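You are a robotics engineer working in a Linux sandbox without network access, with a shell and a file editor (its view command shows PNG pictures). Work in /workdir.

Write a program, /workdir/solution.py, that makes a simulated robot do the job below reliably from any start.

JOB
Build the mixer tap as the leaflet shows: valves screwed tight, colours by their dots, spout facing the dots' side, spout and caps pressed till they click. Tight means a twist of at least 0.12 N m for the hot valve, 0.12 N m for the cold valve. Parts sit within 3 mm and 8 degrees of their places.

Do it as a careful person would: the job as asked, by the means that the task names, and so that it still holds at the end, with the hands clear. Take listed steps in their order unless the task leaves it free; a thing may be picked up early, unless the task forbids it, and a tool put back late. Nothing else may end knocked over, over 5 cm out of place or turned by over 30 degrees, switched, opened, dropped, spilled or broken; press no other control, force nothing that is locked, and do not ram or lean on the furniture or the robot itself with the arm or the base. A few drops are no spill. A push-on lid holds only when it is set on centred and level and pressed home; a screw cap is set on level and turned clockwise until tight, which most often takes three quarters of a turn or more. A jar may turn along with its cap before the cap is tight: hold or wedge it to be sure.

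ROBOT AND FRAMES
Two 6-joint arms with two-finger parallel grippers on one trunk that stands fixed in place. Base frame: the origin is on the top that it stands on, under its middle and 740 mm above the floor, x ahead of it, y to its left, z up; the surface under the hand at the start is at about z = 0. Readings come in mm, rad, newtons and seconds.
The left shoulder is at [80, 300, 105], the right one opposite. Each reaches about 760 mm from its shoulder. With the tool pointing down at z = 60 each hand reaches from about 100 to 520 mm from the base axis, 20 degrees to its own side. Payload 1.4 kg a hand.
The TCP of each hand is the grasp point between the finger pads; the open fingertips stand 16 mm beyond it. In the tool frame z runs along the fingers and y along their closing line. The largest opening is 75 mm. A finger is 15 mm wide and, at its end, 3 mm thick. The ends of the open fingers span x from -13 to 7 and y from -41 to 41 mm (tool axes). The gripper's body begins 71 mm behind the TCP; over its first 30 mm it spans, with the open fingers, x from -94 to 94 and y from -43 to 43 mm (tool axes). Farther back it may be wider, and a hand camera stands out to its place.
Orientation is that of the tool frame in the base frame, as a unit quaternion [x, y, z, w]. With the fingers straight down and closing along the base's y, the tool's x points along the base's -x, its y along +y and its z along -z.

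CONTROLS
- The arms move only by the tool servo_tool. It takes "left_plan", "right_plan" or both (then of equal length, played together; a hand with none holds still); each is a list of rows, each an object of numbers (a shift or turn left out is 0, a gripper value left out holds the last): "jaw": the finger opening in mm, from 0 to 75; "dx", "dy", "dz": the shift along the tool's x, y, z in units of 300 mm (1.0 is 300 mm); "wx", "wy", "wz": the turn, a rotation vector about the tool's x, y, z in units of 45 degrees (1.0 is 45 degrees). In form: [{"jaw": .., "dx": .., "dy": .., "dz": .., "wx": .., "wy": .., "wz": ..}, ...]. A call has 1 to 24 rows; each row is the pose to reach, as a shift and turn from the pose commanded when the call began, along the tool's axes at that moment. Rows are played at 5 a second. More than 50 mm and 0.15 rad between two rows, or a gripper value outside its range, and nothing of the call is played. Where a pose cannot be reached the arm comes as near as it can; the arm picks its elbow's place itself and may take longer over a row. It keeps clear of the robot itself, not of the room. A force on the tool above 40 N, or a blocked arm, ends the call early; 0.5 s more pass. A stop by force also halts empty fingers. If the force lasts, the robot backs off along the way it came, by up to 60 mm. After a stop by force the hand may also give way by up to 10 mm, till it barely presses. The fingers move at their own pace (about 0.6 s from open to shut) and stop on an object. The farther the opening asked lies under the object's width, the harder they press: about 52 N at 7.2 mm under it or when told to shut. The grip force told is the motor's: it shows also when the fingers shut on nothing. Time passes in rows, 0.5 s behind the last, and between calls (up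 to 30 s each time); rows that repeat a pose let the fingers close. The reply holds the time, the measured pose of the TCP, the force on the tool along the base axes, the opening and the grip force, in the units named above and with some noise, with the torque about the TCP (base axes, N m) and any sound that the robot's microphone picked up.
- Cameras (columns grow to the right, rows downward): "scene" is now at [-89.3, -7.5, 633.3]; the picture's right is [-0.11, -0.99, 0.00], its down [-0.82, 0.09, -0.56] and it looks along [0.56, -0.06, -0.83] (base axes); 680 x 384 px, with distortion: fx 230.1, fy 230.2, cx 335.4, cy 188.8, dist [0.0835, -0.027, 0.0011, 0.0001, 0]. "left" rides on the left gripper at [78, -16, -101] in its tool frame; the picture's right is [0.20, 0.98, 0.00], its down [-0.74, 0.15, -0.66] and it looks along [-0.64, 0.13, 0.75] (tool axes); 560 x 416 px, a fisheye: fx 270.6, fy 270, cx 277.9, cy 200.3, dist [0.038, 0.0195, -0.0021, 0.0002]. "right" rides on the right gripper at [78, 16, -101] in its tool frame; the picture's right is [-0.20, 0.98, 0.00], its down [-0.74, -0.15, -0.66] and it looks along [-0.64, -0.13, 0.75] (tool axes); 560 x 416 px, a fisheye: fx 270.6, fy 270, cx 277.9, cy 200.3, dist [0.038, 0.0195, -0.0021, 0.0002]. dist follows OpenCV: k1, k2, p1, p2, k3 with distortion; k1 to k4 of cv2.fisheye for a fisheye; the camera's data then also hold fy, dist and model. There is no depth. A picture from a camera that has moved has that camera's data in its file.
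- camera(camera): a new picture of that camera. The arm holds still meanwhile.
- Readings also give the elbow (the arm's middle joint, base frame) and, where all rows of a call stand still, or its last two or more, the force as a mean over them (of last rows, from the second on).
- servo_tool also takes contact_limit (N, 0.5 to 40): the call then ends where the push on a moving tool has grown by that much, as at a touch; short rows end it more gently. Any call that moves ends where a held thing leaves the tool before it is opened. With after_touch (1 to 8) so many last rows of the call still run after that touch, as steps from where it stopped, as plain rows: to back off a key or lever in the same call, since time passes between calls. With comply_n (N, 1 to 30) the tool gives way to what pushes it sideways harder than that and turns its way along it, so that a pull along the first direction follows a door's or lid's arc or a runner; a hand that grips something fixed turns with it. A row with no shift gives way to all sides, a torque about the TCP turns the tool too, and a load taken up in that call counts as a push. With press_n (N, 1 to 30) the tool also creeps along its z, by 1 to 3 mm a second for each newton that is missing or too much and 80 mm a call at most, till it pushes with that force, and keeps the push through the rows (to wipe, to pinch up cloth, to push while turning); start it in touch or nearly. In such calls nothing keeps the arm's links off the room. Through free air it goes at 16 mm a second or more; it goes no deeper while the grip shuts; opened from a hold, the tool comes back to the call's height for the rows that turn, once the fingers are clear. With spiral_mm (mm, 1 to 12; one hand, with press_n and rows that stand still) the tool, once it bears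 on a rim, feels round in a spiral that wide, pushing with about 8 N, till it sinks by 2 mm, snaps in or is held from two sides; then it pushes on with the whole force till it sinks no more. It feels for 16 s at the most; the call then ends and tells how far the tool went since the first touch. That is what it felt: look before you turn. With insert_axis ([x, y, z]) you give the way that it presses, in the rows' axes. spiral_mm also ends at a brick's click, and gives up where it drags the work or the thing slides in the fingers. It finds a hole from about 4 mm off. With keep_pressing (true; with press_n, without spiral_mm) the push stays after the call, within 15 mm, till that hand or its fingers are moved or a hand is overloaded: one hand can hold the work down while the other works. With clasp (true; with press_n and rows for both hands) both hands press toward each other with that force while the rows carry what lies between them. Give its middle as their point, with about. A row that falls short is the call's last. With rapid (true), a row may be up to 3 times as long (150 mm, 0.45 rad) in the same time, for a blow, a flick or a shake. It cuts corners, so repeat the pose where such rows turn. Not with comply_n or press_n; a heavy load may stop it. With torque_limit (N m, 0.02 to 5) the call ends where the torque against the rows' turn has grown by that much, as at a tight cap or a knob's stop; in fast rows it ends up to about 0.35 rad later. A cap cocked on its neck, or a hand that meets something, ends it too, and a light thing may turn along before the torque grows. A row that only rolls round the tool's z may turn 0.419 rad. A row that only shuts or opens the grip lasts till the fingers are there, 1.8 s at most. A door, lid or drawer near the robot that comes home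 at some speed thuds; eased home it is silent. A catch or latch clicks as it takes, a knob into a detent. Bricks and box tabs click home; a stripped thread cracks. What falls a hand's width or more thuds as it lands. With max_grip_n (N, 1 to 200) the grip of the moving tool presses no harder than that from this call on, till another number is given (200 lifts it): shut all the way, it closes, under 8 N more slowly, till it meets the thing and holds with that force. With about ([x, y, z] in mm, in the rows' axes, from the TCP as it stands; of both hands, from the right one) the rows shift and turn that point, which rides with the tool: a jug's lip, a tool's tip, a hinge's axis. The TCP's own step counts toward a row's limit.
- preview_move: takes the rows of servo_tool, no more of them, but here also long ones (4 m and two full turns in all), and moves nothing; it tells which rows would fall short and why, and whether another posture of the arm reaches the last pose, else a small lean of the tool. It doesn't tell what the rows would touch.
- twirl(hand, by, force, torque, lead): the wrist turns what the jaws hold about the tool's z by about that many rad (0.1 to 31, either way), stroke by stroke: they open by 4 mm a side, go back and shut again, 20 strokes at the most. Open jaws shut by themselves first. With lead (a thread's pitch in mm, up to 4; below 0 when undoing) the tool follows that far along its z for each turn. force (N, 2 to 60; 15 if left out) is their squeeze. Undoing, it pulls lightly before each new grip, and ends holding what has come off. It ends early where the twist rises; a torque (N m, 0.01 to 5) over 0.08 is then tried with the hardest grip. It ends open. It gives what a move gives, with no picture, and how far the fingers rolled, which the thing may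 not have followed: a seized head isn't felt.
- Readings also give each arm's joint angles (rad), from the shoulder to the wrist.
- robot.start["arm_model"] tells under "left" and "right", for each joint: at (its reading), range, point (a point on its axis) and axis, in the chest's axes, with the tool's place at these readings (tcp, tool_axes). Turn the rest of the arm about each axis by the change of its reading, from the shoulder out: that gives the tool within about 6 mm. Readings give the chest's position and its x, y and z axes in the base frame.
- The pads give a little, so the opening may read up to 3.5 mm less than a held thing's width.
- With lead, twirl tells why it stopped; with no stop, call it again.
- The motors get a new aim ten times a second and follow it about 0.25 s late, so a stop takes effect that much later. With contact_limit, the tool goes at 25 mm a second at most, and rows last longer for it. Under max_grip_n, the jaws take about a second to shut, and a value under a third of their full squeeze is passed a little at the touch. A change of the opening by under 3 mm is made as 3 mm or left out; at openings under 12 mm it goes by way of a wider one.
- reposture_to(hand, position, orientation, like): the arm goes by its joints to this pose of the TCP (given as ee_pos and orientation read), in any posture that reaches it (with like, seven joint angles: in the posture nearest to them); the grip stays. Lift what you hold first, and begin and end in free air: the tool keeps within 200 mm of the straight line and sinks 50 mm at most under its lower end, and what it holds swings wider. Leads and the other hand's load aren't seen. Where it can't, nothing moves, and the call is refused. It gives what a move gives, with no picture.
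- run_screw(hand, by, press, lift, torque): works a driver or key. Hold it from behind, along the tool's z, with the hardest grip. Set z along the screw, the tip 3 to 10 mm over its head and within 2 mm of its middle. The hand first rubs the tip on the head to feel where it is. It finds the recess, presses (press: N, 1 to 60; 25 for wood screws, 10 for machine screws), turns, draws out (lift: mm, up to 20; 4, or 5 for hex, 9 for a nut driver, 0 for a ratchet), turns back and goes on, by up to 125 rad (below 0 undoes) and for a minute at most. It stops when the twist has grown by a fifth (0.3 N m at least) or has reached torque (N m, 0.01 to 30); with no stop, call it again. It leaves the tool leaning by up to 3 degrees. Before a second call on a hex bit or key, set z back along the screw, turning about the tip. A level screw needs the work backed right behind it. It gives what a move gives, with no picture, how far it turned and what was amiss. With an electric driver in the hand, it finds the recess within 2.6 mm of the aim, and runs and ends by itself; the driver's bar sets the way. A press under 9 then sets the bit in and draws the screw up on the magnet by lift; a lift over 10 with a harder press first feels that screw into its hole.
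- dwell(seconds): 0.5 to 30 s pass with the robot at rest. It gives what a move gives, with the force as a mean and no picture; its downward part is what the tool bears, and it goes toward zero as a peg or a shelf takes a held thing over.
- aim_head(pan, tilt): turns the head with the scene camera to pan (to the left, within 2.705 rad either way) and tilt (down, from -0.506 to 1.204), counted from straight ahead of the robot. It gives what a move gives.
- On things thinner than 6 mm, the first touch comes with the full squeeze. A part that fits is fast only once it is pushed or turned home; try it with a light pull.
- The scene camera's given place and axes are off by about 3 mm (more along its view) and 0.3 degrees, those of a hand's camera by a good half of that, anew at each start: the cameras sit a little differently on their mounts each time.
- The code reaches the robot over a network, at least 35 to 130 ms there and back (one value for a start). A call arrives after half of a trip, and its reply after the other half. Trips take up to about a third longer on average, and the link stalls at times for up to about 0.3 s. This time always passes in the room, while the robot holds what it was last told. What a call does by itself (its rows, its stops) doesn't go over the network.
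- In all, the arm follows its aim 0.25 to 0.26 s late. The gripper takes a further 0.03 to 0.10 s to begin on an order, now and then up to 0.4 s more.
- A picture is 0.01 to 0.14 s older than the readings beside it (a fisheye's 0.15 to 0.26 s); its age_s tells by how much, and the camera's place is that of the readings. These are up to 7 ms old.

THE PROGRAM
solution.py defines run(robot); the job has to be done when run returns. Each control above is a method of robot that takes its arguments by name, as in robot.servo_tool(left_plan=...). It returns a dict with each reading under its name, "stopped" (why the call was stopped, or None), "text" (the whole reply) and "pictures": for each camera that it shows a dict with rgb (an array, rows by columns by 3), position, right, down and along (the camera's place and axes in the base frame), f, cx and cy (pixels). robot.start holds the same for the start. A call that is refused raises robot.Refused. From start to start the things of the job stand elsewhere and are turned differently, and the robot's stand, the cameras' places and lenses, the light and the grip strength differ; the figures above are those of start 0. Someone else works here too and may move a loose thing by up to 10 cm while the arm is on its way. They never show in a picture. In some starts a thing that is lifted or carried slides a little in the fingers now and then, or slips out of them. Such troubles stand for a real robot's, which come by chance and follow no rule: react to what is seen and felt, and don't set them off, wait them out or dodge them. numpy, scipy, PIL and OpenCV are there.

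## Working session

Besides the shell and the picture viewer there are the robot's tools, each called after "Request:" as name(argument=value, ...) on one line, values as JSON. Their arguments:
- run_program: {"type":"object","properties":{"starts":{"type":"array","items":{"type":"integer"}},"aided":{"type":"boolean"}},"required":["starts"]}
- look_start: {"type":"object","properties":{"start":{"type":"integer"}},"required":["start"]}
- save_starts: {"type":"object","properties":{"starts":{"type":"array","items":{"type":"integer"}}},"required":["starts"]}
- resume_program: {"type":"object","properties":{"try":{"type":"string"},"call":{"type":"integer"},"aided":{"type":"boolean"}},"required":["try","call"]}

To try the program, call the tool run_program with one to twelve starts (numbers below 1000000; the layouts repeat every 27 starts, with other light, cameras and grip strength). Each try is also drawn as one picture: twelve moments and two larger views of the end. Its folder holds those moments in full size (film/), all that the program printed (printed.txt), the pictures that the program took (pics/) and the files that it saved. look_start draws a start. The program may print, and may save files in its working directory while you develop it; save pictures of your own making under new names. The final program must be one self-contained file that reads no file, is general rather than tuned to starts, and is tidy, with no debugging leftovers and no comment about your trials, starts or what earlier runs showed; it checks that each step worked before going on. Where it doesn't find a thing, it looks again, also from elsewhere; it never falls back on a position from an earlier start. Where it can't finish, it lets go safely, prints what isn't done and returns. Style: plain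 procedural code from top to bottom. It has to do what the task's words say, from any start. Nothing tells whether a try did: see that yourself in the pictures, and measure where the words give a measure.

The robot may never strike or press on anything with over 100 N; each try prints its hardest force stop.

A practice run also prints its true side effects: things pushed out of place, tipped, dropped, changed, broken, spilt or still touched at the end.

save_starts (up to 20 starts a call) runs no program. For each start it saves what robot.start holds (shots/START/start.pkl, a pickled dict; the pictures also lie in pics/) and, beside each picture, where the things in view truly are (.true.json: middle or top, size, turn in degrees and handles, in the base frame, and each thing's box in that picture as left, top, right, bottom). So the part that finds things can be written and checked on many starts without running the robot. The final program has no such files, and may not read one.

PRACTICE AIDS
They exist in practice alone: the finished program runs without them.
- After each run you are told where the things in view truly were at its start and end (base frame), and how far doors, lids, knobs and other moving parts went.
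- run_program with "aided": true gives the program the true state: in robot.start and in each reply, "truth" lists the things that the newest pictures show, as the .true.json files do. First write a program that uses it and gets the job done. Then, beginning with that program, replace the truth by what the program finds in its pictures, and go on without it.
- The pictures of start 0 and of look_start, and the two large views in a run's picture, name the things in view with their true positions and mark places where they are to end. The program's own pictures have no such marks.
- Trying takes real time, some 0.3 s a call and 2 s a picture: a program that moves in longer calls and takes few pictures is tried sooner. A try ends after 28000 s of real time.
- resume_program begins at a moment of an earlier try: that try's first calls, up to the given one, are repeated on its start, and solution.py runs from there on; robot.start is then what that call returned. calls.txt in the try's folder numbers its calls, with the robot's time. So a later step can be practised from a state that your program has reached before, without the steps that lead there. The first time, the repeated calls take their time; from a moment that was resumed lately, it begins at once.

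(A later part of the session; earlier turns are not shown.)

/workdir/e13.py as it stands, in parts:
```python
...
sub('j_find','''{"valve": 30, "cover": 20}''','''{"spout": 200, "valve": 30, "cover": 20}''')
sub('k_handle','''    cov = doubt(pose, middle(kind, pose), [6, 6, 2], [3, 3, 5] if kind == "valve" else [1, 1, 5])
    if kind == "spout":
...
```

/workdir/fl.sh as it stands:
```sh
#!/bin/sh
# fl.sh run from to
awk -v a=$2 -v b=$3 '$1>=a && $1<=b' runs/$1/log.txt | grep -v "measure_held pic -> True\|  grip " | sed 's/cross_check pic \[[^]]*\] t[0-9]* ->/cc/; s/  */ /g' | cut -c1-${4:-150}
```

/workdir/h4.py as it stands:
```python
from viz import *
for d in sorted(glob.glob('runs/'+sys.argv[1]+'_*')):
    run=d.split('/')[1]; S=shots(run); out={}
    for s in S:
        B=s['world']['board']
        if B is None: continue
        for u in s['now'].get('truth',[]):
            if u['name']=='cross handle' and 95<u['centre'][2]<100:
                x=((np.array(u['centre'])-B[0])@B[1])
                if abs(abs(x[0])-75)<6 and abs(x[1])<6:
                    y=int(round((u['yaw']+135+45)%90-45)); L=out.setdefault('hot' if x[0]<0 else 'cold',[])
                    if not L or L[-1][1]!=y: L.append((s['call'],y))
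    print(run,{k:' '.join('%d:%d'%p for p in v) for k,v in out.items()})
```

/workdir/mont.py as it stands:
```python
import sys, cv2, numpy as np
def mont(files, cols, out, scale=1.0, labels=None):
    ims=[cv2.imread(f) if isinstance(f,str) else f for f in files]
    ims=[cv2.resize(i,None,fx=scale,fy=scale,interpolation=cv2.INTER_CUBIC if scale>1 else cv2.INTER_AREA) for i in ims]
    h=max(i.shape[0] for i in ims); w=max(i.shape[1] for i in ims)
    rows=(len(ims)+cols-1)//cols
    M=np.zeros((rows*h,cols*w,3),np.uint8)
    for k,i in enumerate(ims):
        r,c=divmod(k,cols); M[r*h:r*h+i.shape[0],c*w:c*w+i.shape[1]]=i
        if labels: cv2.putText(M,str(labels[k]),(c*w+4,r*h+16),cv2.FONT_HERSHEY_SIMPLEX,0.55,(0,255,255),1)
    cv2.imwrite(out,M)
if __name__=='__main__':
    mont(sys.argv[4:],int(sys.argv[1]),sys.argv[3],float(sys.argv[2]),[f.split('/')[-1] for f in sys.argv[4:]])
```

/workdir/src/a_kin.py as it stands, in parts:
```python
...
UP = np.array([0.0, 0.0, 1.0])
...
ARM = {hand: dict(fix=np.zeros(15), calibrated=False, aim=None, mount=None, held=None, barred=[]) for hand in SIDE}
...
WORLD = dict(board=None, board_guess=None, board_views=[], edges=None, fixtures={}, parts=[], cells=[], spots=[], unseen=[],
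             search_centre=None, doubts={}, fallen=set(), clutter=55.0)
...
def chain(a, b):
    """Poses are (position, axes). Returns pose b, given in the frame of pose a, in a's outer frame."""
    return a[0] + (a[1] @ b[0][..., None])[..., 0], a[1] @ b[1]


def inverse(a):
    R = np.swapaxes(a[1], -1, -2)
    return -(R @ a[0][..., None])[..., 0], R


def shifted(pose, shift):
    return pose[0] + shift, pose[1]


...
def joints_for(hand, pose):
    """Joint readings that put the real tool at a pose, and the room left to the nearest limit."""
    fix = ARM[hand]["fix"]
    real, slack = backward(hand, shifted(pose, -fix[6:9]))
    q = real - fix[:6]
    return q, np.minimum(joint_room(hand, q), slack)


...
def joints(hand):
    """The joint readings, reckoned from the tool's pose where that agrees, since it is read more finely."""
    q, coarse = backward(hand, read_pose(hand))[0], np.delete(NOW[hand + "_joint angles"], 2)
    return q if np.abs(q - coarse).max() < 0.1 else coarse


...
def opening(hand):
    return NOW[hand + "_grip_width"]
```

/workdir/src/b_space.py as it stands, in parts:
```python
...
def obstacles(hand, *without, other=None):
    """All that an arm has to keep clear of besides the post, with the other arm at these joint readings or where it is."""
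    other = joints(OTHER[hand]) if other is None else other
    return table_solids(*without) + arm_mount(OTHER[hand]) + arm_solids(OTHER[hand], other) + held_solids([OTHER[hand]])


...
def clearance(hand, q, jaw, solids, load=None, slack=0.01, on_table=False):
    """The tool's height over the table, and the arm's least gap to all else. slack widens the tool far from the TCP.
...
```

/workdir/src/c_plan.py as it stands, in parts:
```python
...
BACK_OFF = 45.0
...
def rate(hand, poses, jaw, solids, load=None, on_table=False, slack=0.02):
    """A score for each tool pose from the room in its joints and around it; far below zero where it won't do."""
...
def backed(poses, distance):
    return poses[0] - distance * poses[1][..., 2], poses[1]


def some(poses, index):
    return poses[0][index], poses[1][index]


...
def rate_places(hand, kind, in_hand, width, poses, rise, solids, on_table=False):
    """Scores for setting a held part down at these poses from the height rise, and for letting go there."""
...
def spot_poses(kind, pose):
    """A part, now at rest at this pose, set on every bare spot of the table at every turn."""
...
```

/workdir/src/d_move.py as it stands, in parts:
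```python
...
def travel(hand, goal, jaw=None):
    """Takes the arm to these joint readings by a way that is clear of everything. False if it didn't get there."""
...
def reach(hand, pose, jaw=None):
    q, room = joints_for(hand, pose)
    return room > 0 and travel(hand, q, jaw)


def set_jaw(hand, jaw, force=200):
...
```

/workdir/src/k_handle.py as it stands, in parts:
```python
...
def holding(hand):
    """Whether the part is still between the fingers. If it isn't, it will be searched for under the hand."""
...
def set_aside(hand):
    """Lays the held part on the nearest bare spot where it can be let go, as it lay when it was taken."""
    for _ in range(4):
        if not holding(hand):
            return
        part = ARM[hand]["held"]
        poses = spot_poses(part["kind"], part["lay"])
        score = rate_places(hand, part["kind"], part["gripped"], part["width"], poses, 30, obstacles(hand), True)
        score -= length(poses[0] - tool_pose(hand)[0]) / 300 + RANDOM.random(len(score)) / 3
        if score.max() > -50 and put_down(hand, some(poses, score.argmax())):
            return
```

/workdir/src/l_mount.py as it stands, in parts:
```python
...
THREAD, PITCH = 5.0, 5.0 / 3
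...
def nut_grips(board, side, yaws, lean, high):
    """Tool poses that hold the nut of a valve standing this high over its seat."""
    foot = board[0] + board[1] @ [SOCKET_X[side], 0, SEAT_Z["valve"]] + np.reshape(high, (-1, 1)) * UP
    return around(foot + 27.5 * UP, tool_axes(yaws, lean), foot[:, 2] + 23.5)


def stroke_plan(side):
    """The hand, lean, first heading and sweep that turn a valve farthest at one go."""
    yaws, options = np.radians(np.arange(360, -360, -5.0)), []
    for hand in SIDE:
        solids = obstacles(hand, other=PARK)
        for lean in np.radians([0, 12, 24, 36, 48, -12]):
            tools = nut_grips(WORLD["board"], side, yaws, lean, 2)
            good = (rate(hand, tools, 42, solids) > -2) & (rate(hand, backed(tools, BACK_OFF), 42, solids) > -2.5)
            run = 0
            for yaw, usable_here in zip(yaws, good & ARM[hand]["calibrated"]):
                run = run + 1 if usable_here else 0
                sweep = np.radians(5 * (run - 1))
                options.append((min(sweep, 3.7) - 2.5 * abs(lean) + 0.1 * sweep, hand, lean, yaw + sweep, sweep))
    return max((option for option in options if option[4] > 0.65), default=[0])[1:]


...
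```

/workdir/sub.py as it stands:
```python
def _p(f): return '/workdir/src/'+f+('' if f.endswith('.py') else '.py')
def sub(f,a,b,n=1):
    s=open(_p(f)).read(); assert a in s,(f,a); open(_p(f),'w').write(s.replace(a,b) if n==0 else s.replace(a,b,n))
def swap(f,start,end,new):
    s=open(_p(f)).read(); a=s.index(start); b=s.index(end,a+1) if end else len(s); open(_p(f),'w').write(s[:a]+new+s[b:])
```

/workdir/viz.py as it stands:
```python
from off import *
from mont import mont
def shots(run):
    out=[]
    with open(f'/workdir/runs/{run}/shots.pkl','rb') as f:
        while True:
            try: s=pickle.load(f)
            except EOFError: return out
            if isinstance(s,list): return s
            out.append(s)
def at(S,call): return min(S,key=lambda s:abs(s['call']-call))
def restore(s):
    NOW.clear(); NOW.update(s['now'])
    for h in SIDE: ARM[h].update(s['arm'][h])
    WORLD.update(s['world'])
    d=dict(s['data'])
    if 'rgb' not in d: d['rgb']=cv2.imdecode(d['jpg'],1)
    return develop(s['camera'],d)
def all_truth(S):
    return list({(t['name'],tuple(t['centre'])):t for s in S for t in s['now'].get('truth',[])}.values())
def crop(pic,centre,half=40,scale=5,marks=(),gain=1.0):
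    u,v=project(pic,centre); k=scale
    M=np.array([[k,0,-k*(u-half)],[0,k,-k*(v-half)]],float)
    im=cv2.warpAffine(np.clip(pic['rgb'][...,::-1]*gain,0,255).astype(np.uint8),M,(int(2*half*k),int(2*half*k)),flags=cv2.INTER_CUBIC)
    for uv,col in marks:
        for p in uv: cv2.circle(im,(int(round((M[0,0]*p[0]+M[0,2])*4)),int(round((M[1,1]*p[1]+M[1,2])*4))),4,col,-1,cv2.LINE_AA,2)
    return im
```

Request:
run_program(starts=[3,4,11,23,24,25,26,27,35,37,43,46], aided=true)

```text
start 3: the program ran to its end; ended at 1693 s after 860 calls; force stops 0; side effects: none; picture: runs/051_start3/film.png
truly, at the start (base frame, mm): valve cover middle [266.0, 515.0, 13.0], turned -18.0 degrees; cross handle middle [192.0, 396.0, 9.0], turned -83.0 degrees; valve cover middle [82.0, 38.0, 13.0], turned 178.0 degrees; cross handle middle [324.0, 97.0, 9.0], turned -170.0 degrees; hot valve middle [326.0, 392.0, 11.0], turned -126.0 degrees; index cap middle [14.0, -175.0, 6.0], turned 123.0 degrees; cold valve middle [563.0, 352.0, 11.0], turned -64.0 degrees; index cap middle [588.0, 456.0, 6.0], turned 50.0 degrees; spout middle [189.0, -33.0, 88.0], turned -135.0 degrees; tap leaflet middle [530.0, 37.0, 133.0], turned -145.0 degrees
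truly, at the end (base frame, mm): valve cover middle [308.0, 236.0, 75.0], turned -33.0 degrees; cross handle middle [202.0, 131.0, 97.0], turned -45.0 degrees; valve cover middle [201.0, 130.0, 75.0], turned -77.0 degrees; cross handle middle [308.0, 237.0, 97.0], turned -134.0 degrees; index cap middle [308.0, 237.0, 113.0], turned 152.0 degrees; index cap middle [202.0, 131.0, 113.0], turned -10.0 degrees; spout middle [224.0, 214.0, 123.0], turned -134.0 degrees
The tap is built.

start 4: the program ran to its end; ended at 772 s after 297 calls; force stops 0; side effects: none; picture: runs/051_start4/film.png
truly, at the start (base frame, mm): valve cover middle [361.0, 182.0, 13.0], turned 154.0 degrees; cross handle middle [356.0, -150.0, 9.0], turned -159.0 degrees; valve cover middle [275.0, 101.0, 13.0], turned -24.0 degrees; cross handle middle [246.0, -141.0, 9.0], turned 80.0 degrees; hot valve middle [456.0, -136.0, 11.0], turned 100.0 degrees; index cap middle [57.0, 65.0, 6.0], turned 126.0 degrees; cold valve middle [613.0, -135.0, 11.0], turned 7.0 degrees; index cap middle [530.0, 2.0, 6.0], turned 30.0 degrees; spout middle [160.0, -107.0, 88.0], turned 180.0 degrees; tap leaflet middle [420.0, -340.0, 133.0], turned -174.0 degrees
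truly, at the end (base frame, mm): valve cover middle [361.0, 182.0, 13.0], turned 154.0 degrees; cross handle middle [356.0, -150.0, 9.0], turned -159.0 degrees; valve cover middle [275.0, 101.0, 13.0], turned -24.0 degrees; cross handle middle [246.0, -141.0, 9.0], turned 80.0 degrees; hot valve middle [435.0, 0.0, 82.0], turned 76.0 degrees; index cap middle [57.0, 65.0, 6.0], turned 126.0 degrees; cold valve middle [613.0, -135.0, 11.0], turned 7.0 degrees; index cap middle [530.0, 2.0, 6.0], turned 30.0 degrees; spout middle [160.0, -107.0, 88.0], turned 180.0 degrees
Not done: hot valve, cold valve, hot cover, cold cover, hot handle, cold handle, hot cap, cold cap, spout

start 11: the program ran to its end; ended at 2526 s after 824 calls; force stops 0; side effects: mixer cold valve is still touched; picture: runs/051_start11/film.png
truly, at the start (base frame, mm): cross handle middle [430.0, 116.0, 9.0], turned -147.0 degrees; valve cover middle [72.0, 74.0, 13.0], turned 128.0 degrees; cross handle middle [241.0, 278.0, 9.0], turned -71.0 degrees; hot valve middle [474.0, 202.0, 11.0], turned -123.0 degrees; index cap middle [135.0, 19.0, 6.0], turned 19.0 degrees; cold valve middle [442.0, 314.0, 11.0], turned 67.0 degrees; index cap middle [473.0, 489.0, 6.0], turned 103.0 degrees; spout middle [260.0, -33.0, 88.0], turned -135.0 degrees; tap leaflet middle [596.0, 46.0, 133.0], turned -139.0 degrees
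truly, at the end (base frame, mm): valve cover middle [608.0, 469.0, 13.0], turned -135.0 degrees; cross handle middle [430.0, 116.0, 9.0], turned -147.0 degrees; valve cover middle [72.0, 74.0, 13.0], turned 128.0 degrees; cross handle middle [241.0, 278.0, 9.0], turned -71.0 degrees; hot valve middle [378.0, 237.0, 77.0], turned 104.0 degrees; index cap middle [135.0, 19.0, 6.0], turned 19.0 degrees; cold valve middle [261.0, 307.0, 793.0], turned -147.0 degrees; index cap middle [473.0, 489.0, 6.0], turned 103.0 degrees; spout middle [260.0, -33.0, 88.0], turned -135.0 degrees
Not done: cold valve, hot cover, cold cover, hot handle, cold handle, hot cap, cold cap, spout

start 23: the program ran to its end; ended at 1613 s after 852 calls; force stops 1, the hardest at 53 N; side effects: none; picture: runs/051_start23/film.png
truly, at the start (base frame, mm): valve cover middle [139.0, 516.0, 13.0], turned 179.0 degrees; cross handle middle [-33.0, 482.0, 9.0], turned -53.0 degrees; valve cover middle [150.0, -43.0, 13.0], turned 99.0 degrees; cross handle middle [358.0, -25.0, 9.0], turned -117.0 degrees; hot valve middle [364.0, 358.0, 11.0], turned -154.0 degrees; index cap middle [273.0, 12.0, 6.0], turned -137.0 degrees; cold valve middle [399.0, 534.0, 11.0], turned -139.0 degrees; index cap middle [214.0, 589.0, 6.0], turned -88.0 degrees; spout middle [357.0, 110.0, 88.0], turned -90.0 degrees; tap leaflet middle [582.0, 222.0, 133.0], turned -89.0 degrees
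truly, at the end (base frame, mm): valve cover middle [250.0, 385.0, 75.0], turned -126.0 degrees; cross handle middle [250.0, 385.0, 97.0], turned -93.0 degrees; valve cover middle [250.0, 235.0, 75.0], turned 160.0 degrees; cross handle middle [250.0, 235.0, 97.0], turned -87.0 degrees; index cap middle [250.0, 385.0, 113.0], turned -106.0 degrees; index cap middle [250.0, 235.0, 113.0], turned -167.0 degrees; spout middle [207.0, 310.0, 123.0], turned -90.0 degrees
The tap is built.

start 24: the program ran to its end; ended at 4193 s after 1290 calls; force stops 0; side effects: none; picture: runs/051_start24/film.png
truly, at the start (base frame, mm): valve cover middle [192.0, 381.0, 13.0], turned 164.0 degrees; cross handle middle [255.0, 542.0, 9.0], turned 3.0 degrees; valve cover middle [126.0, -73.0, 13.0], turned -8.0 degrees; cross handle middle [331.0, 141.0, 9.0], turned 31.0 degrees; hot valve middle [423.0, 371.0, 11.0], turned 29.0 degrees; index cap middle [-66.0, 85.0, 6.0], turned -144.0 degrees; cold valve middle [354.0, 463.0, 11.0], turned 0.0 degrees; index cap middle [444.0, 448.0, 6.0], turned -147.0 degrees; spout middle [189.0, 37.0, 88.0], turned -135.0 degrees; tap leaflet middle [446.0, 2.0, 133.0], turned -139.0 degrees
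truly, at the end (base frame, mm): valve cover middle [308.0, 307.0, 75.0], turned 164.0 degrees; cross handle middle [255.0, 542.0, 9.0], turned 3.0 degrees; valve cover middle [124.0, -326.0, 19.0], turned -53.0 degrees; cross handle middle [331.0, 141.0, 9.0], turned 31.0 degrees; hot valve middle [308.0, 308.0, 77.0], turned -140.0 degrees; index cap middle [-66.0, 85.0, 6.0], turned -144.0 degrees; cold valve middle [202.0, 202.0, 77.0], turned 77.0 degrees; index cap middle [444.0, 448.0, 6.0], turned -147.0 degrees; spout middle [222.0, 287.0, 123.0], turned -135.0 degrees
Not done: cold cover, hot handle, cold handle, hot cap, cold cap, spout

start 25: the program ran to its end; ended at 1347 s after 745 calls; force stops 1, the hardest at 40 N; side effects: none; picture: runs/051_start25/film.png
truly, at the start (base frame, mm): valve cover middle [500.0, 117.0, 13.0], turned -80.0 degrees; cross handle middle [191.0, 219.0, 9.0], turned -7.0 degrees; valve cover middle [158.0, -64.0, 13.0], turned -77.0 degrees; cross handle middle [405.0, 22.0, 9.0], turned 159.0 degrees; hot valve middle [567.0, 97.0, 11.0], turned 43.0 degrees; index cap middle [145.0, -162.0, 6.0], turned -146.0 degrees; cold valve middle [638.0, 188.0, 11.0], turned -130.0 degrees; index cap middle [551.0, 341.0, 6.0], turned -47.0 degrees; spout middle [260.0, -104.0, 88.0], turned -135.0 degrees; tap leaflet middle [587.0, -131.0, 133.0], turned -136.0 degrees
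truly, at the end (base frame, mm): valve cover middle [272.0, 60.0, 75.0], turned -168.0 degrees; cross handle middle [272.0, 60.0, 97.0], turned -46.0 degrees; valve cover middle [379.0, 166.0, 75.0], turned 26.0 degrees; cross handle middle [378.0, 166.0, 97.0], turned -132.0 degrees; index cap middle [272.0, 60.0, 113.0], turned -3.0 degrees; spout middle [295.0, 143.0, 123.0], turned -135.0 degrees
The tap is built.

start 26: the program ran to its end; ended at 1745 s after 851 calls; force stops 0; side effects: none; picture: runs/051_start26/film.png
truly, at the start (base frame, mm): valve cover middle [517.0, 583.0, 13.0], turned 24.0 degrees; cross handle middle [402.0, 92.0, 9.0], turned -82.0 degrees; valve cover middle [330.0, 49.0, 13.0], turned 24.0 degrees; cross handle middle [280.0, -14.0, 9.0], turned 140.0 degrees; hot valve middle [496.0, 173.0, 11.0], turned -5.0 degrees; index cap middle [51.0, -80.0, 6.0], turned -153.0 degrees; cold valve middle [650.0, 177.0, 11.0], turned -119.0 degrees; index cap middle [487.0, 513.0, 6.0], turned 34.0 degrees; spout middle [224.0, -69.0, 88.0], turned -135.0 degrees; tap leaflet middle [520.0, -88.0, 133.0], turned -138.0 degrees
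truly, at the end (base frame, mm): valve cover middle [236.0, 95.0, 75.0], turned -114.0 degrees; cross handle middle [343.0, 202.0, 97.0], turned -42.0 degrees; valve cover middle [344.0, 202.0, 75.0], turned -36.0 degrees; cross handle middle [237.0, 96.0, 97.0], turned -135.0 degrees; index cap middle [343.0, 202.0, 113.0], turned -125.0 degrees; index cap middle [237.0, 95.0, 113.0], turned -56.0 degrees; spout middle [259.0, 179.0, 123.0], turned -135.0 degrees
The tap is built.

start 27: the program ran to its end; ended at 1853 s after 1198 calls; force stops 1, the hardest at 44 N; side effects: none; picture: runs/051_start27/film.png
truly, at the start (base frame, mm): valve cover middle [269.0, 278.0, 13.0], turned -43.0 degrees; cross handle middle [773.0, 263.0, 9.0], turned 146.0 degrees; valve cover middle [363.0, 332.0, 13.0], turned 164.0 degrees; cross handle middle [153.0, 114.0, 9.0], turned 32.0 degrees; hot valve middle [514.0, 249.0, 11.0], turned -153.0 degrees; index cap middle [148.0, -147.0, 6.0], turned 49.0 degrees; cold valve middle [562.0, 321.0, 11.0], turned -90.0 degrees; index cap middle [496.0, 410.0, 6.0], turned -43.0 degrees; spout middle [295.0, -69.0, 88.0], turned -135.0 degrees; tap leaflet middle [565.0, 35.0, 133.0], turned -139.0 degrees
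truly, at the end (base frame, mm): valve cover middle [414.0, 201.0, 75.0], turned -133.0 degrees; cross handle middle [308.0, 95.0, 98.0], turned 42.0 degrees; valve cover middle [308.0, 95.0, 75.0], turned 133.0 degrees; cross handle middle [414.0, 201.0, 97.0], turned 136.0 degrees; index cap middle [414.0, 202.0, 113.0], turned 127.0 degrees; index cap middle [308.0, 95.0, 113.0], turned -13.0 degrees; spout middle [330.0, 178.0, 123.0], turned -134.0 degrees
The tap is built.

start 35: the program ran to its end; ended at 1427 s after 726 calls; force stops 0; side effects: none; picture: runs/051_start35/film.png
truly, at the start (base frame, mm): valve cover middle [191.0, -62.0, 13.0], turned 42.0 degrees; cross handle middle [114.0, -18.0, 9.0], turned -150.0 degrees; valve cover middle [745.0, -275.0, 13.0], turned 113.0 degrees; cross handle middle [336.0, -363.0, 9.0], turned -33.0 degrees; hot valve middle [354.0, -89.0, 11.0], turned 66.0 degrees; index cap middle [534.0, -511.0, 6.0], turned 28.0 degrees; cold valve middle [297.0, -28.0, 42.0], turned 100.0 degrees; index cap middle [139.0, -81.0, 6.0], turned 37.0 degrees; spout middle [599.0, -306.0, 88.0], turned -45.0 degrees; tap leaflet middle [593.0, -11.0, 133.0], turned -45.0 degrees
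truly, at the end (base frame, mm): valve cover middle [329.0, -187.0, 75.0], turned 12.0 degrees; cross handle middle [329.0, -188.0, 97.0], turned 136.0 degrees; valve cover middle [435.0, -293.0, 75.0], turned 136.0 degrees; cross handle middle [435.0, -294.0, 97.0], turned -43.0 degrees; index cap middle [329.0, -187.0, 113.0], turned 56.0 degrees; index cap middle [435.0, -293.0, 113.0], turned -71.0 degrees; spout middle [351.0, -270.0, 123.0], turned -46.0 degrees
The tap is built.

start 37: the program ran to its end; ended at 1562 s after 820 calls; force stops 1, the hardest at 43 N; side effects: none; picture: runs/051_start37/film.png
truly, at the start (base frame, mm): valve cover middle [271.0, -46.0, 13.0], turned 115.0 degrees; cross handle middle [306.0, 478.0, 9.0], turned 170.0 degrees; valve cover middle [84.0, 156.0, 13.0], turned 10.0 degrees; cross handle middle [149.0, -245.0, 9.0], turned -10.0 degrees; hot valve middle [547.0, 181.0, 11.0], turned 0.0 degrees; index cap middle [70.0, 82.0, 6.0], turned -102.0 degrees; cold valve middle [600.0, 258.0, 11.0], turned -146.0 degrees; index cap middle [410.0, 305.0, 6.0], turned -18.0 degrees; spout middle [189.0, -104.0, 88.0], turned -135.0 degrees; tap leaflet middle [507.0, -113.0, 133.0], turned -136.0 degrees
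truly, at the end (base frame, mm): valve cover middle [308.0, 166.0, 75.0], turned 176.0 degrees; cross handle middle [308.0, 166.0, 97.0], turned 133.0 degrees; valve cover middle [201.0, 60.0, 75.0], turned -37.0 degrees; cross handle middle [202.0, 60.0, 98.0], turned 136.0 degrees; index cap middle [308.0, 166.0, 113.0], turned 151.0 degrees; index cap middle [202.0, 60.0, 113.0], turned -49.0 degrees; spout middle [224.0, 143.0, 123.0], turned -135.0 degrees
The tap is built.

start 43: the program ran to its end; ended at 1821 s after 941 calls; force stops 2, the hardest at 48 N; side effects: none; picture: runs/051_start43/film.png
truly, at the start (base frame, mm): valve cover middle [304.0, 135.0, 13.0], turned 114.0 degrees; cross handle middle [195.0, -82.0, 9.0], turned 60.0 degrees; valve cover middle [452.0, -170.0, 13.0], turned -93.0 degrees; cross handle middle [537.0, -182.0, 9.0], turned 174.0 degrees; hot valve middle [234.0, -4.0, 11.0], turned 163.0 degrees; index cap middle [730.0, -6.0, 6.0], turned 115.0 degrees; cold valve middle [177.0, 44.0, 11.0], turned 161.0 degrees; index cap middle [89.0, -43.0, 6.0], turned 135.0 degrees; spout middle [640.0, 107.0, 88.0], turned 0.0 degrees; tap leaflet middle [487.0, 354.0, 133.0], turned 1.0 degrees
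truly, at the end (base frame, mm): valve cover middle [515.0, 0.0, 75.0], turned 137.0 degrees; cross handle middle [515.0, 0.0, 97.0], turned -165.0 degrees; valve cover middle [365.0, 0.0, 75.0], turned -22.0 degrees; cross handle middle [365.0, 0.0, 97.0], turned -86.0 degrees; index cap middle [365.0, 0.0, 113.0], turned 122.0 degrees; index cap middle [515.0, 0.0, 113.0], turned 1.0 degrees; spout middle [440.0, -43.0, 123.0], turned 0.0 degrees
The tap is built.

start 46: the program ran to its end; ended at 1468 s after 819 calls; force stops 0; side effects: none; picture: runs/051_start46/film.png
truly, at the start (base frame, mm): valve cover middle [240.0, 601.0, 13.0], turned 163.0 degrees; cross handle middle [447.0, 580.0, 9.0], turned 102.0 degrees; valve cover middle [27.0, 119.0, 13.0], turned -149.0 degrees; cross handle middle [213.0, -47.0, 9.0], turned -73.0 degrees; hot valve middle [327.0, 418.0, 11.0], turned 159.0 degrees; index cap middle [374.0, -137.0, 6.0], turned 39.0 degrees; cold valve middle [384.0, 645.0, 11.0], turned 179.0 degrees; index cap middle [287.0, 739.0, 6.0], turned 59.0 degrees; spout middle [357.0, 60.0, 88.0], turned -90.0 degrees; tap leaflet middle [563.0, 303.0, 133.0], turned -87.0 degrees
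truly, at the end (base frame, mm): valve cover middle [250.0, 185.0, 75.0], turned 114.0 degrees; cross handle middle [250.0, 185.0, 97.0], turned 89.0 degrees; valve cover middle [250.0, 335.0, 75.0], turned 5.0 degrees; cross handle middle [250.0, 335.0, 97.0], turned -2.0 degrees; index cap middle [250.0, 335.0, 113.0], turned 133.0 degrees; index cap middle [250.0, 185.0, 113.0], turned -105.0 degrees; spout middle [207.0, 257.0, 123.0], turned -86.0 degrees
The tap is built.
```

```bash
cd /workdir; python3 summ.py 051 | cut -c1-1000
```

```text
051_start3 o37 calls 860 cpu 171 | 178:va-ho L feed!196 o L z-0.0 | 289:va-co L~ o L w miss@345 z0.10 | 414:co-ho L z-0.2 | 464:co-co L z-0.9 | 513:ha-ho L w z-0.6/0 | 555:ha-co L refit!557 pick_up!557 o2 L drag@561 p4 p4 p4 o L w z-0.0/-2 | 617:ca-ho L drag@617 p4 p4 p4 p4 p4 o L w snap F9 z-3.9 | 688:ca-co L w snap F21 z-1.8 | 738:sp-No R w miss@777 miss@795 miss@811 w z2.96/1 true0 t0 snap F20 z-1.7/1 | 850:sq-ha o z-0.1/1 | 855:sq-ha o z0.04/1
051_start4 o21 calls 297 cpu 120 | 128:va-ho R~ o L w h? h? miss@192 h? w feed!199 o L w screw_down!261 o z4.74 o z-0.4 screw_down!268 o z1.33 screw_down!273 o z1.51 screw_down!278 o z2.80 o z2.46 screw_down!285 o z2.86 o z1.51 screw_down!292 o z2.14 FAILED
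051_start11 o25 calls 824 cpu 506 | 123:va-ho L h? z-0.1 | 200:va-co L w miss@233 feed!237 o13 x2 o2 x o x4 o x o x2 o2 x o x o x2 o4 x o x2 o x o x o2 x o x3 o33 x4 o x o x2 o2 x4 o x2 o x2 o x2 o2 x o2 x o2 x3 o x o5 x o x o x o38 x2 o x o x o2 x4 o x2 o x4 o2 x o x o2 x o x o x2 o x o4 x3 o38 x o3 x2 o4 x3 o x3 o2 x5 o x o4 x2 o x o x o x o3 x3 o FAILED
051_start23 o18 calls 852 cpu 209 | 105:va-ho L~ o L w miss@161 feed!165 o L w w c? z0.51 | 270:va-co L STOP@274(the force on the tool ) pick_up!276 o L~ o L w miss@336 feed!340 o L w z0.53 | 441:co-ho L z-0.5 | 487:co-co L z-1.0 | 533:ha-ho L w z-0.1/-3 | 582:ha-co L z-0.8/1 | 618:ca-ho L w w snap F14 z-2.5 | 667:ca-co L w snap F10 z-1.0 | 707:sp-No R w w miss@748 w miss@770 w z1.27/1 true0 t1 snap F22 z-8.5/1 | 821:sq-ha reach@822 o z-0.1/-16 o z-0.2/-17 take_again@831 o z0.01/7 o z0.21/3 | 847:sq-ha o z0.23/-3
051_start24 o7 calls 1290 cpu 1025 | 80:va-ho L~ pick_up!94 o L~ STOP@112(the held thing left th) put_down!112 o L~ h? o L w z0.03 | 224:va-co L~ o L o L o L z0.29 | 392:co-ho L STOP@407(the held thing left th) thud feed!407 L z-0.4 | 458:co-co o17 NOPLAN o2 NOPLAN x o9 NOPLAN o4 R refit!585 pick_up!585 NOPLAN | 585:sp-No-Tr R w miss@620 miss@639 NOPLAN o31 NOPLAN o6 NOPLAN o4 x2 o2 NOPLAN o7 x o11 x o9 NOPLAN o2 NOPLAN o4 NOPLAN o2 x2 o2 NOPLAN x o3 x4 o NOPLAN o2 NOPLAN o2 NOPLAN o2 NOPLAN x o3 NOPLAN o4 NOPLAN o17 NOPLAN o2 NOPLAN o8 x o19 NOPLAN o NOPLAN o5 L~ refit!1142 pick_up!1142 o27 R refit!1251 pick_up!1251 NOPLAN o10 NOPLAN FAILED
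051_start25 o3 calls 745 cpu 130 | 70:va-ho L~ o L w miss@129 z0.25 | 197:va-co L z-0.2 | 274:co-ho L z-0.8 | 323:co-co L drag@323 STOP@324(the force on the tool ) L drag@324 p4 p4 p4 p4 p4 o L z-1.0 | 391:ha-ho L w z-0.6/0 | 440:ha-co L refit!442 pick_up!442 R drag@442 R drag@447 p4 p4 p4 p4 p4 p4 p4 o R w z-0.6/-1 | 519:ca-ho L held@535 w miss@564 snap F19 z-3.7 | 598:ca-co L w c? w c? snap F24 z-0.6 | 652:sp-No R w w z2.21/-0 true0 t0 snap F19 z-1.1/-0 | 718:sq-ha o z-0.1/3 | 723:sq-ha o z0.05/-11 o z-0.0/-9 take_again@728 o z0.01/1
051_start26 o40 calls 851 cpu 202 | 195:va-ho L~ o L w miss@248 feed!252 o L w z0.02 | 352:va-co L~ o R miss@411 z0.12 | 476:co-ho L z-0.9 | 522:co-co L z-0.5 | 575:ha-ho L w z0.06/2 | 623:ha-co L w z-0.2/-1 | 669:ca-ho L h? w c? w c? h? c? snap F9 z-0.6 | 719:ca-co L w snap F0 z-3.0 | 756:sp-No R w w z1.97/1 true1 t0 snap F18 z-2.0/0 | 820:sq-ha o z0.35/3 | 825:sq-ha o z-0.0/4 o z-0.0/6 take_again@830 o z0.00/1
051_start27 o4 calls 1198 cpu 167 | 74:va-ho L~ h? h? o L z0.26 | 176:va-co L held@188 z0.06 | 259:co-ho L z-0.5 | 312:co-co L refit!314 pick_up!314 L z-0.4 | 363:ha-ho L w z-0.2/1 | 409:ha-co L drag@409 p4 p4 p4 o L drag@426 p4 p4 p4 p4 p4 p4 o L pick_up!458 o L h? h? w w h? w c? STOP@500(the force on the tool ) h? c? miss@503 h? c? w h? c? miss@528 h? h? c? miss@553 h? w c? w c? c? miss@581 h? c? w c? w c? h? c? w c? h? c? miss@611 h? c? w c? w c? h? c? w miss@640 miss@662 miss@684 miss@707 feed!709 miss@735 miss@756 miss@776 miss@791 miss@815 miss@840 miss@858 miss@882 miss@908 feed!910 miss@935 miss@955 c? z-0.2/-4 | 983:ca-ho L held@994 w snap F16 z-1.4 | 1034:ca-co L w c? w c? snap F10 z-2.5 | 1078:sp-No R w w z2.44/1 true0 t0 snap F22 z-0.9/0 | 1147:sq-ha o z-0.0/7 o z0.02/4 take_again@1155 o z-0.1/1 | 1169:sq-ha o z0.01/5 o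 z-0.0/6 take_again@1175 o z-0.0/-0
051_start35 o13 x o2 calls 726 cpu 136 | 97:va-ho R~ o R w c? z-0.2 | 210:va-co R w z-0.9 | 307:co-ho R z-0.6 | 352:co-co NOPLAN | 352:sp-No-Tr R w w R drag@391 p4 p4 p4 p4 p4 p4 p4 o R z-0.9 | 456:ha-ho R w z-1.3/-3 | 502:ha-co R w z-0.7/3 | 548:ca-ho R w snap F13 z-1.1 | 596:ca-co R w snap F20 z-1.4 | 650:sp-No z-4.0/-1 press_again@651 take_again@651 w z-0.2/1 true-1 t2 snap F23 press_again!696 z-3.1/-1 | 697:sq-ha o z0.17/1 | 702:sq-ha o z0.01/7 o z-0.0/7 take_again@708 o z-0.2/1
051_start37 o12 calls 820 cpu 171 | 93:va-ho L~ o L w h? z0.09 | 198:va-co L~ o L w miss@258 miss@278 h? z0.48 | 348:co-ho L z-0.9 | 394:co-co R z-0.6 | 446:ha-ho L w z-0.4/-1 | 493:ha-co L drag@493 reach@494 L drag@497 refit!499 o L drag@504 L drag@509 refit!511 o L drag@516 L drag@521 p4 p4 p4 o2 L pick_up!548 R z-0.0/-1 | 593:ca-ho R w snap F22 z-0.6 | 658:ca-co L w snap F0 z-1.2 | 698:sp-No R w miss@738 miss@754 w z2.07/0 true0 t1 STOP@795(the force on the tool ) snap F23 z-1.9/-0 | 810:sq-ha o z0.21/-1 | 815:sq-ha o z-0.3/1
051_start43 o13 calls 941 cpu 145 | 117:va-ho L h? z-0.6 | 210:va-co L~ STOP@223(the force on the tool ) h? o R w miss@272 miss@291 pspiral STOP@420(the held thing left th) STOP@426(the held thing left th) STOP@434(the held thing left th) z-0.4 | 443:co-ho R z-0.5 | 489:co-co L z-1.4 | 536:ha-ho R w c? z0.05/1 | 586:ha-co L w z-0.4/-1 | 640:ca-ho R drag@640 p4 p4 p4 p4 reach@657 o R drag@660 p4 p4 p4 o R w snap F19 z-1.7 | 729:ca-co R w snap F23 z-2.6 | 791:sp-No L w miss@833 w z2.27/0 true1 t0 STOP@875(the force on the tool ) snap F22 z-2.2/0 | 890:sq-ha o z-0.0/17 o z0.13/17 take_again@897 take_again!897 o z-0.0/16 take_again@899 take_again!899 o z0.19/17 take_again@901 take_again!901 o z0.22/15 take_again@903 take_again!903 o z0.09/15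 take_again@906 take_again!906 o z-0.3/11 o z0.24/15 | 911:sq-ha o z0.35/16 o z-0.1/19 take_again@916 reach@930 o z0.02/4 o z-0.0/3
051_start46 o6 calls 819 cpu 168 | 76:va-ho L~ o L w miss@134 feed!138 o L o L o L w w c? miss@248 z0.30 | 315:va-co L o L z0.42 | 428:co-ho L STOP@444(the held thing left th) feed!444 L z-1.3 | 493:co-co o2 L z-0.8 | 546:ha-ho L z-0.7/-3 | 588:ha-co L z-0.6/-2 | 629:ca-ho L w snap F22 z-1.3 | 679:ca-co L w snap F0 z-1.2 | 715:sp-No R h? w w miss@756 nw true3 t5 snap F18 z-3.3/5 | 809:sq-ha o z0.02/-2 | 814:sq-ha o z0.07/-1
```

```bash
cd /workdir; ./fl.sh 051_start4 225 275 200 | grep -v "^ *[0-9]* *\(settle\|reach\|travel\|slide\|park\|board\|PRESS\|observe\)" | head -30; echo; ./fl.sh 051_start11 200 250 200 | grep -v "^ *[0-9]* *\(settle\|reach\|travel\|slide\|park\|board\|PRESS\)" | head -40
```

```text
 226 lower left [441.1 137. 20.6] t154 6 [-0. 0.4 0.9] 8 -> True at [441. 138.1 20.4] F [0.4 0.5 0.5] w 42.1
 230 measure_held -> True shift [0.6 0.2 2.2] turn [-0.1 -2. 0.1]
 230 pick_up -> True 
 230 put_in_place left hot False
 230 feed left [-75. 0. 47.] t0
 237 watch -> True eye [ 30. -15. 169.]
 246 lower left [438.8 11.7 89.9] t108 -> True at [438.8 11.4 89. ] F [ 3.2 -0.2 -0.9] w 24.0
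 252 lower left [438.8 11.7 74.9] t108 3 -> True at [438.6 11.3 75.3] F [2.6 0.6 0.8] w 24.0
 255 feed -> True 
 259 put_in_place -> None 
 259 screw_down hot valve [436.7 1.2 42. ] t0
 259 stroke_plan hot -> [right, 0.42, 1.83, 2.27] 
 261 screw_down -> False 
 264 look_at [436.7 1.2 77. ] 150 220 hot valve [436.7 1.2 42. ] t0 -> pic 
 264 off_seat pic hot valve [436.7 1.2 42. ] t0 -> [4.74, 0.003, 5.0] 
 266 look_at [436.7 1.2 77. ] 200 280 hot valve [436.7 1.2 42. ] t0 -> pic 
 266 off_seat pic hot valve [436.7 1.2 42. ] t0 -> [-0.48, -0.001, 5.0] 
 266 screw_down hot valve [436.7 1.2 42. ] t0
 266 stroke_plan hot -> [right, 0.42, 1.83, 2.27] 
 268 screw_down -> False 
 271 look_at [436.7 1.2 77. ] 150 220 hot valve [436.7 1.2 42. ] t0 -> pic 
 271 off_seat pic hot valve [436.7 1.2 42. ] t0 -> [1.33, -0.001, 5.0] 
 271 screw_down hot valve [436.7 1.2 42. ] t0
 271 stroke_plan hot -> [right, 0.42, 1.83, 2.27] 
 273 screw_down -> False 

 200 off_seat pic hot valve [379.9 238.1 42. ] t0 -> [-0.13, 0.001, 5.0] 
 200 mount -> True 
 200 parts [' spout [291.4 -63.8 7. ] t0', ' handle [240.2 279. -0.3] t0', ' handle [431.6 116.7 -0.3] t0', 'cold valve [430.4 284.3 16.1] t98', 'hot cap [134.7 16.7 0.2] t0', ' cover [70.9 72.2 0.4] 
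 200 mount valve cold
 200 plan_for [cold valve [430.4 284.3 16.1] t98] cold -> [cold valve [430.4 284.3 16.1] t98, plan left w24 j33 s-3.0 tool [439.2 311. 20.6] lean 29] 
 200 pick_up cold valve [430.4 284.3 16.1] t98 plan left w24 j33 s-3.0 tool [439.2 311. 20.6] lean 29
 203 refit pic cold valve [430.4 284.3 16.1] t98 -> True 
 210 lower left [436.8 311.1 21.7] t148 6 [-0. 0.5 0.9] 8 -> True at [437.3 311.6 21.7] F [2. 0.9 2.8] w 33.1
 214 measure_held -> True shift [1.3 0.3 0.8] turn [-0.3 0.5 0.8]
 214 pick_up -> True 
 214 put_in_place left cold False
 214 feed left [75. -0. 47.] t0
 219 observe own -> sd 1.5 b0.9 foot [75.7 -0.4 71.3] t1.9 y148.8 [ 75.6 -1.6 108. ] y-31 t2
 221 watch -> True eye [149. 155. 203.]
 222 observe oth -> sd 0.5 b0.8 foot [73.9 0.4 71.5] t1.7 y148.7 [ 74.9 -2.3 108. ] y-31 t2
 226 lower left [262.5 131.5 89.5] t108 -> True at [262.6 131.3 89. ] F [-0.2 -0.2 0. ] w 23.5
 229 lower left [262.6 131.2 74.5] t108 3 -> False at [266.4 131.2 87.7] F [-7.1 0. 7.5] w 23.5
 232 observe own -> sd 1.5 b0.5 foot [78.5 -3.2 60. ] t8.8 y150.3 [74.9 -0.9 96. ] y-30 t8
 233 observe oth -> sd 0.6 b0.8 foot [78.2 -3.2 60.1] t9.0 y150.4 [74.9 -0.9 96. ] y-30 t8
 233 nudge_up
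 236 observe own -> sd 0.7 b0.6 foot [79.7 -5.7 68.2] t10.0 y150.0 [ 76.3 -2.4 104. ] y-30 t9
 237 observe oth -> sd 0.7 b0.8 foot [77.9 -4.2 69. ] t7.4 y150.0 [ 76.3 -2.4 104. ] y-30 t9
 237 feed -> False 
 242 put_in_place -> None 
```

```bash
cd /workdir; cat > k1.py <<'E'
from viz import *
S=shots('051_start4'); s=at(S,264); restore(s)
ARM['right']['barred']=[]
hand,lean,first,sweep=stroke_plan('hot'); print(hand,lean,first,sweep, len(s['arm']['right']['barred']))
for high in (2,4.5):
    t=backed(some(nut_grips(WORLD['board'],'hot',np.array([first]),lean,high),0),BACK_OFF); q,room=joints_for(hand,t); print(high,q,room,clearance(hand,q,42,obstacles(hand)),clearance(hand,q,75,obstacles(hand)))
print(opening('right'),joints('right'))
S=shots('051_start11'); s=at(S,237); restore(s); hand='left'; part=ARM[hand]['held']
print(part['lay'],part['gripped'])
poses=spot_poses(part['kind'],part['lay']); print(len(poses[0]))
sc=rate_places(hand,part['kind'],part['gripped'],part['width'],poses,30,obstacles(hand),True); print(sc.max(),(sc>-50).sum())
tools=chain(poses,inverse(part['gripped'])); q,room=joints_for(hand,tools); k=room>0.012; print(k.sum()); c=clearance(hand,q[k],36,obstacles(hand),None,0.02,True); print(c.max(0))
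E
python3 k1.py; sed -n 238,246p runs/051_start11/calls.txt
```

```text
right 0.4188790204786391 1.8325957145940461 2.2689280275926285 0
2 [ 0.58  0.78  0.7   1.48  1.18 -1.22] 0.015494360330049925 [[108.82 -29.6 ]] [[108.67 -29.6 ]]
4.5 [ 0.58  0.79  0.68  1.5   1.18 -1.22] -0.0002841890180205111 [[111.32 -28.64]] [[111.17 -28.64]]
74.8 [-0.02 -0.21  0.83 -0.02  1.57  0.01]
(array([430.45, 284.25,  16.13]), array([[-0.05, -0.92,  0.38],
       [-0.13,  0.39,  0.91],
       [-0.99, -0.  , -0.14]])) (array([23.15,  0.  , 16.58]), array([[-0.3 ,  0.08, -0.95],
       [ 0.26,  0.97,  0.  ],
       [ 0.92, -0.25, -0.31]]))
2424
-99.0 0
1016
[  0.68 118.76]
238 581.8 s servo_tool
239 583.0 s servo_tool
240 584.2 s servo_tool
241 589.6 s servo_tool
242 591.7 s servo_tool
243 592.9 s servo_tool
244 594.2 s servo_tool
245 595.5 s servo_tool
246 596.9 s servo_tool
```

```bash
cd /workdir; python3 - <<'E'
from sub import *
sub('l_mount','''            tools = nut_grips(WORLD["board"], side, yaws, lean, 2)
            good = (rate(hand, tools, 42, solids) > -2) & (rate(hand, backed(tools, BACK_OFF), 42, solids) > -2.5)''','''            low, high = (nut_grips(WORLD["board"], side, yaws, lean, z) for z in (1, THREAD))
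            good = (rate(hand, low, 42, solids) > -2) & (rate(hand, backed(high, BACK_OFF), 42, solids) > -2.5)''')
sub('d_move','''    q, room = joints_for(hand, pose)
    return room > 0 and travel(hand, q, jaw)''','''    q, room = joints_for(hand, pose)
    if room <= 0:
        ARM[hand]["barred"].append(q)
    return room > 0 and travel(hand, q, jaw)''')
sub('k_handle','''    for _ in range(4):
        if not holding(hand):
            return
        part = ARM[hand]["held"]
        poses = spot_poses(part["kind"], part["lay"])
        score = rate_places(hand, part["kind"], part["gripped"], part["width"], poses, 30, obstacles(hand), True)''','''    for spare in (1, 2, 3, 5, 8, 12):
        if not holding(hand):
            return
        part = ARM[hand]["held"]
        poses = spot_poses(part["kind"], part["lay"])
        score = rate_places(hand, part["kind"], part["gripped"], part["width"], shifted(poses, spare * UP), 30, obstacles(hand), True)''')
E
./fl.sh 051_start24 1 1290 210 | grep "parts\|plan_for\|thud\|mount co\|STOP\|inspect co" | sed -n '8,30p'
```

```text
 138 plan_for [hot valve [492.5 509.1 15.9] t98] hot -> [hot valve [492.5 509.1 15.9] t98, plan left w24 j42 s-1.6 tool [471.3 529.5 21.4] lean 31] 
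 220 STOP stopped in row 16 (left hand): the torque grew by the amount asked; the commanded pose is now the measured one 
 221 STOP stopped in row 3 (left hand): the torque grew by the amount asked; the commanded pose is now the measured one 
 224 parts [' spout [219.1 4.6 7. ] t0', ' handle [333.7 142.3 -0.4] t0', 'cold valve [320.9 465.7 15.3] t98', 'cold cap [445.6 450.6 0.1] t0', ' cover [194.8 380. -0.2] t1', ' handle [254.1 543.4 -0.5] t0', ' 
 224 plan_for [cold valve [320.9 465.7 15.3] t98] cold -> [cold valve [320.9 465.7 15.3] t98, plan left w24 j42 s-2.5 tool [345.1 465.8 18.6] lean 0 spot [423.8 500. 15.9]] 
 247 inspect cold valve [423.8 500. 15.9] t98
 250 plan_for [cold valve [423. 499.6 15.3] t97] cold -> [cold valve [423. 499.6 15.3] t97, plan left w24 j42 s-1.9 tool [396.8 525.4 16.7] lean 46] 
 275 inspect cold valve [393.2 541.6 15.9] t98
 278 plan_for [cold valve [394.4 540.7 16.2] t98] cold -> [cold valve [394.4 540.7 16.2] t98, plan left w24 j42 s-2.0 tool [363.2 559.1 16.5] lean 47] 
 303 inspect cold valve [359.9 585. 15.9] t98
 306 plan_for [cold valve [359.1 584.5 15.6] t98] cold -> [cold valve [359.1 584.5 15.6] t98, plan left w24 j42 s-1.9 tool [368.8 549.1 16.6] lean 46] 
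 388 STOP stopped in row 21 (left hand): the torque grew by the amount asked; the commanded pose is now the measured one 
 389 STOP stopped in row 2 (left hand): the torque grew by the amount asked; the commanded pose is now the measured one 
 392 parts [' spout [219.1 4.6 7. ] t0', ' handle [333.7 142.3 -0.4] t0', 'cold cap [445.7 450.3 0. ] t0', ' cover [194.8 380. -0.2] t1', ' cover [122.3 -75.5 0.7] t1', 'hot cap [-64. 79.4 0.4] t0']
 392 mount cover hot
 392 plan_for [ cover [194.8 380. -0.2] t1, cover [122.3 -75.5 0.7] t1] hot -> [ cover [122.3 -75.5 0.7] t1, plan left w37 j55 s-0.4 tool [122.4 -70.2 19.9] lean 20] 
 407 STOP stopped in row 10 (left hand): the held thing left the tool; the commanded pose is now the measured one 
 407 SOUND heard: thud
 408 plan_for [ cover [194.8 380. -0.2] t1] hot -> [ cover [194.8 380. -0.2] t1, plan left w37 j55 s-0.4 tool [191. 383.7 19. ] lean 20] 
 458 parts [' spout [219.9 4.3 7. ] t0', ' handle [333.7 142.3 -0.4] t0', 'cold cap [445.7 450.3 0. ] t0', 'hot cap [-64. 79.4 0.4] t0', ' handle [253.5 543.7 -0.8] t1']
 458 mount cover cold
 463 inspect cover [ 119.2 -333.6 18.8] t90
 470 inspect cover [318.2 111.5 18.1] t90
```

```bash
cd /workdir; python3 h4.py 051; ./fl.sh 051_start43 860 892 200 | grep -v "^ *[0-9]* *\(settle\|reach\|travel\|slide\|park\|board\|PRESS\)" | head -40;  ./fl.sh 051_start37 780 810 200 | grep "push\|STOP\|snap\|press_home"
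```

```text
051_start11 {}
051_start23 {'hot': '582:42', 'cold': '618:43 821:41 828:32 845:-42'}
051_start24 {}
051_start25 {'hot': '434:4 440:3', 'cold': '519:-3 718:-10 743:-1'}
051_start26 {'hot': '623:3', 'cold': '663:2 669:3 820:6 849:0'}
051_start27 {'hot': '409:4 1169:1', 'cold': '977:-1 983:-2 1147:3 1196:-3'}
051_start3 {'hot': '549:1', 'cold': '611:0'}
051_start35 {'hot': '502:-4 697:6 702:8 724:1', 'cold': '542:2'}
051_start37 {'hot': '493:-2', 'cold': '590:1'}
051_start4 {}
051_start43 {'hot': '586:43 729:-30 890:-29 937:-41', 'cold': '634:41 791:-30'}
051_start46 {'hot': '588:43', 'cold': '629:44'}
 860 push at [438. 2.8 108.1] F [-4.5 4.7 8.7] w 18.2 turn [-0.9 -1.3 -0. ]
 861 push at [438.4 4.3 107.8] F [-3.3 2.5 7.2] w 18.2 turn [-1.6 -2.2 -0.1]
 862 push at [438.7 3.2 106.8] F [-7.7 5.2 10.8] w 18.2 turn [-2.2 -3.2 -0.2]
 863 push at [438.7 3.8 107.4] F [-1.4 1.8 4. ] w 18.2 turn [-3.1 -4.2 -0.2]
 864 push at [439.8 2.7 105.9] F [-8.9 8. 13.9] w 18.2 turn [-3.9 -5.1 -0.1]
 865 push at [439.3 3.6 106.6] F [ 2.4 -1.5 6.2] w 18.2 turn [-4.9 -6.5 -0.3]
 866 push at [439.9 2.3 103.3] F [-15.7 11. 15.9] w 18.2 turn [-5.3 -6.7 -0.6]
 867 push at [438.8 3. 104.8] F [-2.9 2.2 12.3] w 18.2 turn [-6.4 -8.4 -0.6]
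 868 push at [439. 2.2 101.6] F [-8.8 6.4 17.3] w 18.2 turn [-6.9 -9.2 -0.7]
 869 push at [438. 3.3 102.3] F [-3. 3.5 16.3] w 18.2 turn [ -7.8 -10.5 -0.6]
 870 push at [438.8 3.4 97.9] F [-6.6 4.9 18.3] w 18.2 turn [ -7.9 -10.8 -0.6]
 871 push at [438.3 4.1 96.9] F [-6.3 4.5 18.3] w 18.2 turn [ -8.6 -11.8 -0.6]
 872 push at [438.1 4.2 96.2] F [-5.1 4.5 20.3] w 18.2 turn [ -9.3 -13. -0.6]
 873 push at [438.5 3.6 95.4] F [-13.7 11.5 22.6] w 18.2 turn [ -9.9 -13.8 -0.6]
 874 push at [437.5 6.4 94.5] F [-0.9 0.3 17.3] w 18.2 turn [-10.8 -15. -0.6]
 875 STOP stopped in row 2 (left hand): the force on the tool passed its limit at 48 N (the readings are from after the stop); the commanded pose is now the measured one 
 875 SOUND heard: snap
 887 press_home -> None at [438.7 3.9 104.7] F [-22.3 16.8 14.4] w 18.2
 889 put_in_place -> None 
 890 off_seat pic spout [442.4 -0.2 43. ] t0 -> [-2.20, 0.006, 0.4] 
 890 mount -> True 
 890 square_up handle [517.4 -0.2 88.5] t0
 780 push at [255.7 105.4 107.7] F [-3.7 -6.6 5.7] w 18.4 turn [0.7 0.6 0.4]
 781 push at [255. 104.5 107.5] F [ 0.8 -2.8 5.2] w 18.4 turn [ 1.6 -0. 0.7]
 782 push at [255.5 105.1 106.5] F [-0.7 -6.4 7.6] w 18.4 turn [ 2.5 -0.2 0.7]
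 783 push at [255.9 105.2 106.2] F [-3.4 -6.4 7.4] w 18.4 turn [ 3.2 -0.3 0.9]
 784 push at [255.6 104.8 105.4] F [-0.1 -3.5 10.9] w 18.4 turn [ 4.2 -0.8 1.1]
 785 push at [255.7 105.6 105.1] F [-0.9 -5.9 11.7] w 18.4 turn [ 5.3 -1.3 1.5]
 786 push at [255.9 105.9 104.6] F [-1.8 -6.7 13.4] w 18.0 turn [ 6.2 -1.5 1.6]
 787 push at [255.7 105.9 103.8] F [-3.8 -8.4 16.3] w 18.0 turn [ 7.3 -2. 1.9]
 788 push at [255.8 105.7 103.8] F [-1.2 -3.6 14.5] w 18.0 turn [ 8.1 -2.7 2. ]
 789 push at [255.9 106.2 102.1] F [-1.3 -9.5 18.7] w 18.0 turn [ 9. -2.8 2.3]
 790 push at [256.7 104.8 102.5] F [-2.3 -4. 16.4] w 18.0 turn [10.2 -3.3 2.7]
 791 push at [256. 105.3 98.3] F [-1.6 -8. 17.9] w 18.0 turn [10.7 -3.2 3. ]
 792 push at [256.6 103.8 96.8] F [-3. -5.4 19.5] w 18.0 turn [12.1 -3.8 3.1]
 793 push at [255.8 104.7 96. ] F [-4.5 -8.5 23.8] w 18.0 turn [13. -4.1 3.2]
 794 push at [255.7 104.2 95.8] F [-1.2 -3.2 18.8] w 18.0 turn [14.1 -4.6 3.5]
 795 STOP stopped in row 2 (right hand): the force on the tool passed its limit at 43 N (the readings are from after the stop); the commanded pose is now the measured one 
 795 SOUND heard: snap
 807 press_home -> None at [255.2 106.2 104.8] F [ -8.5 -14.8 9.7] w 18.4
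```

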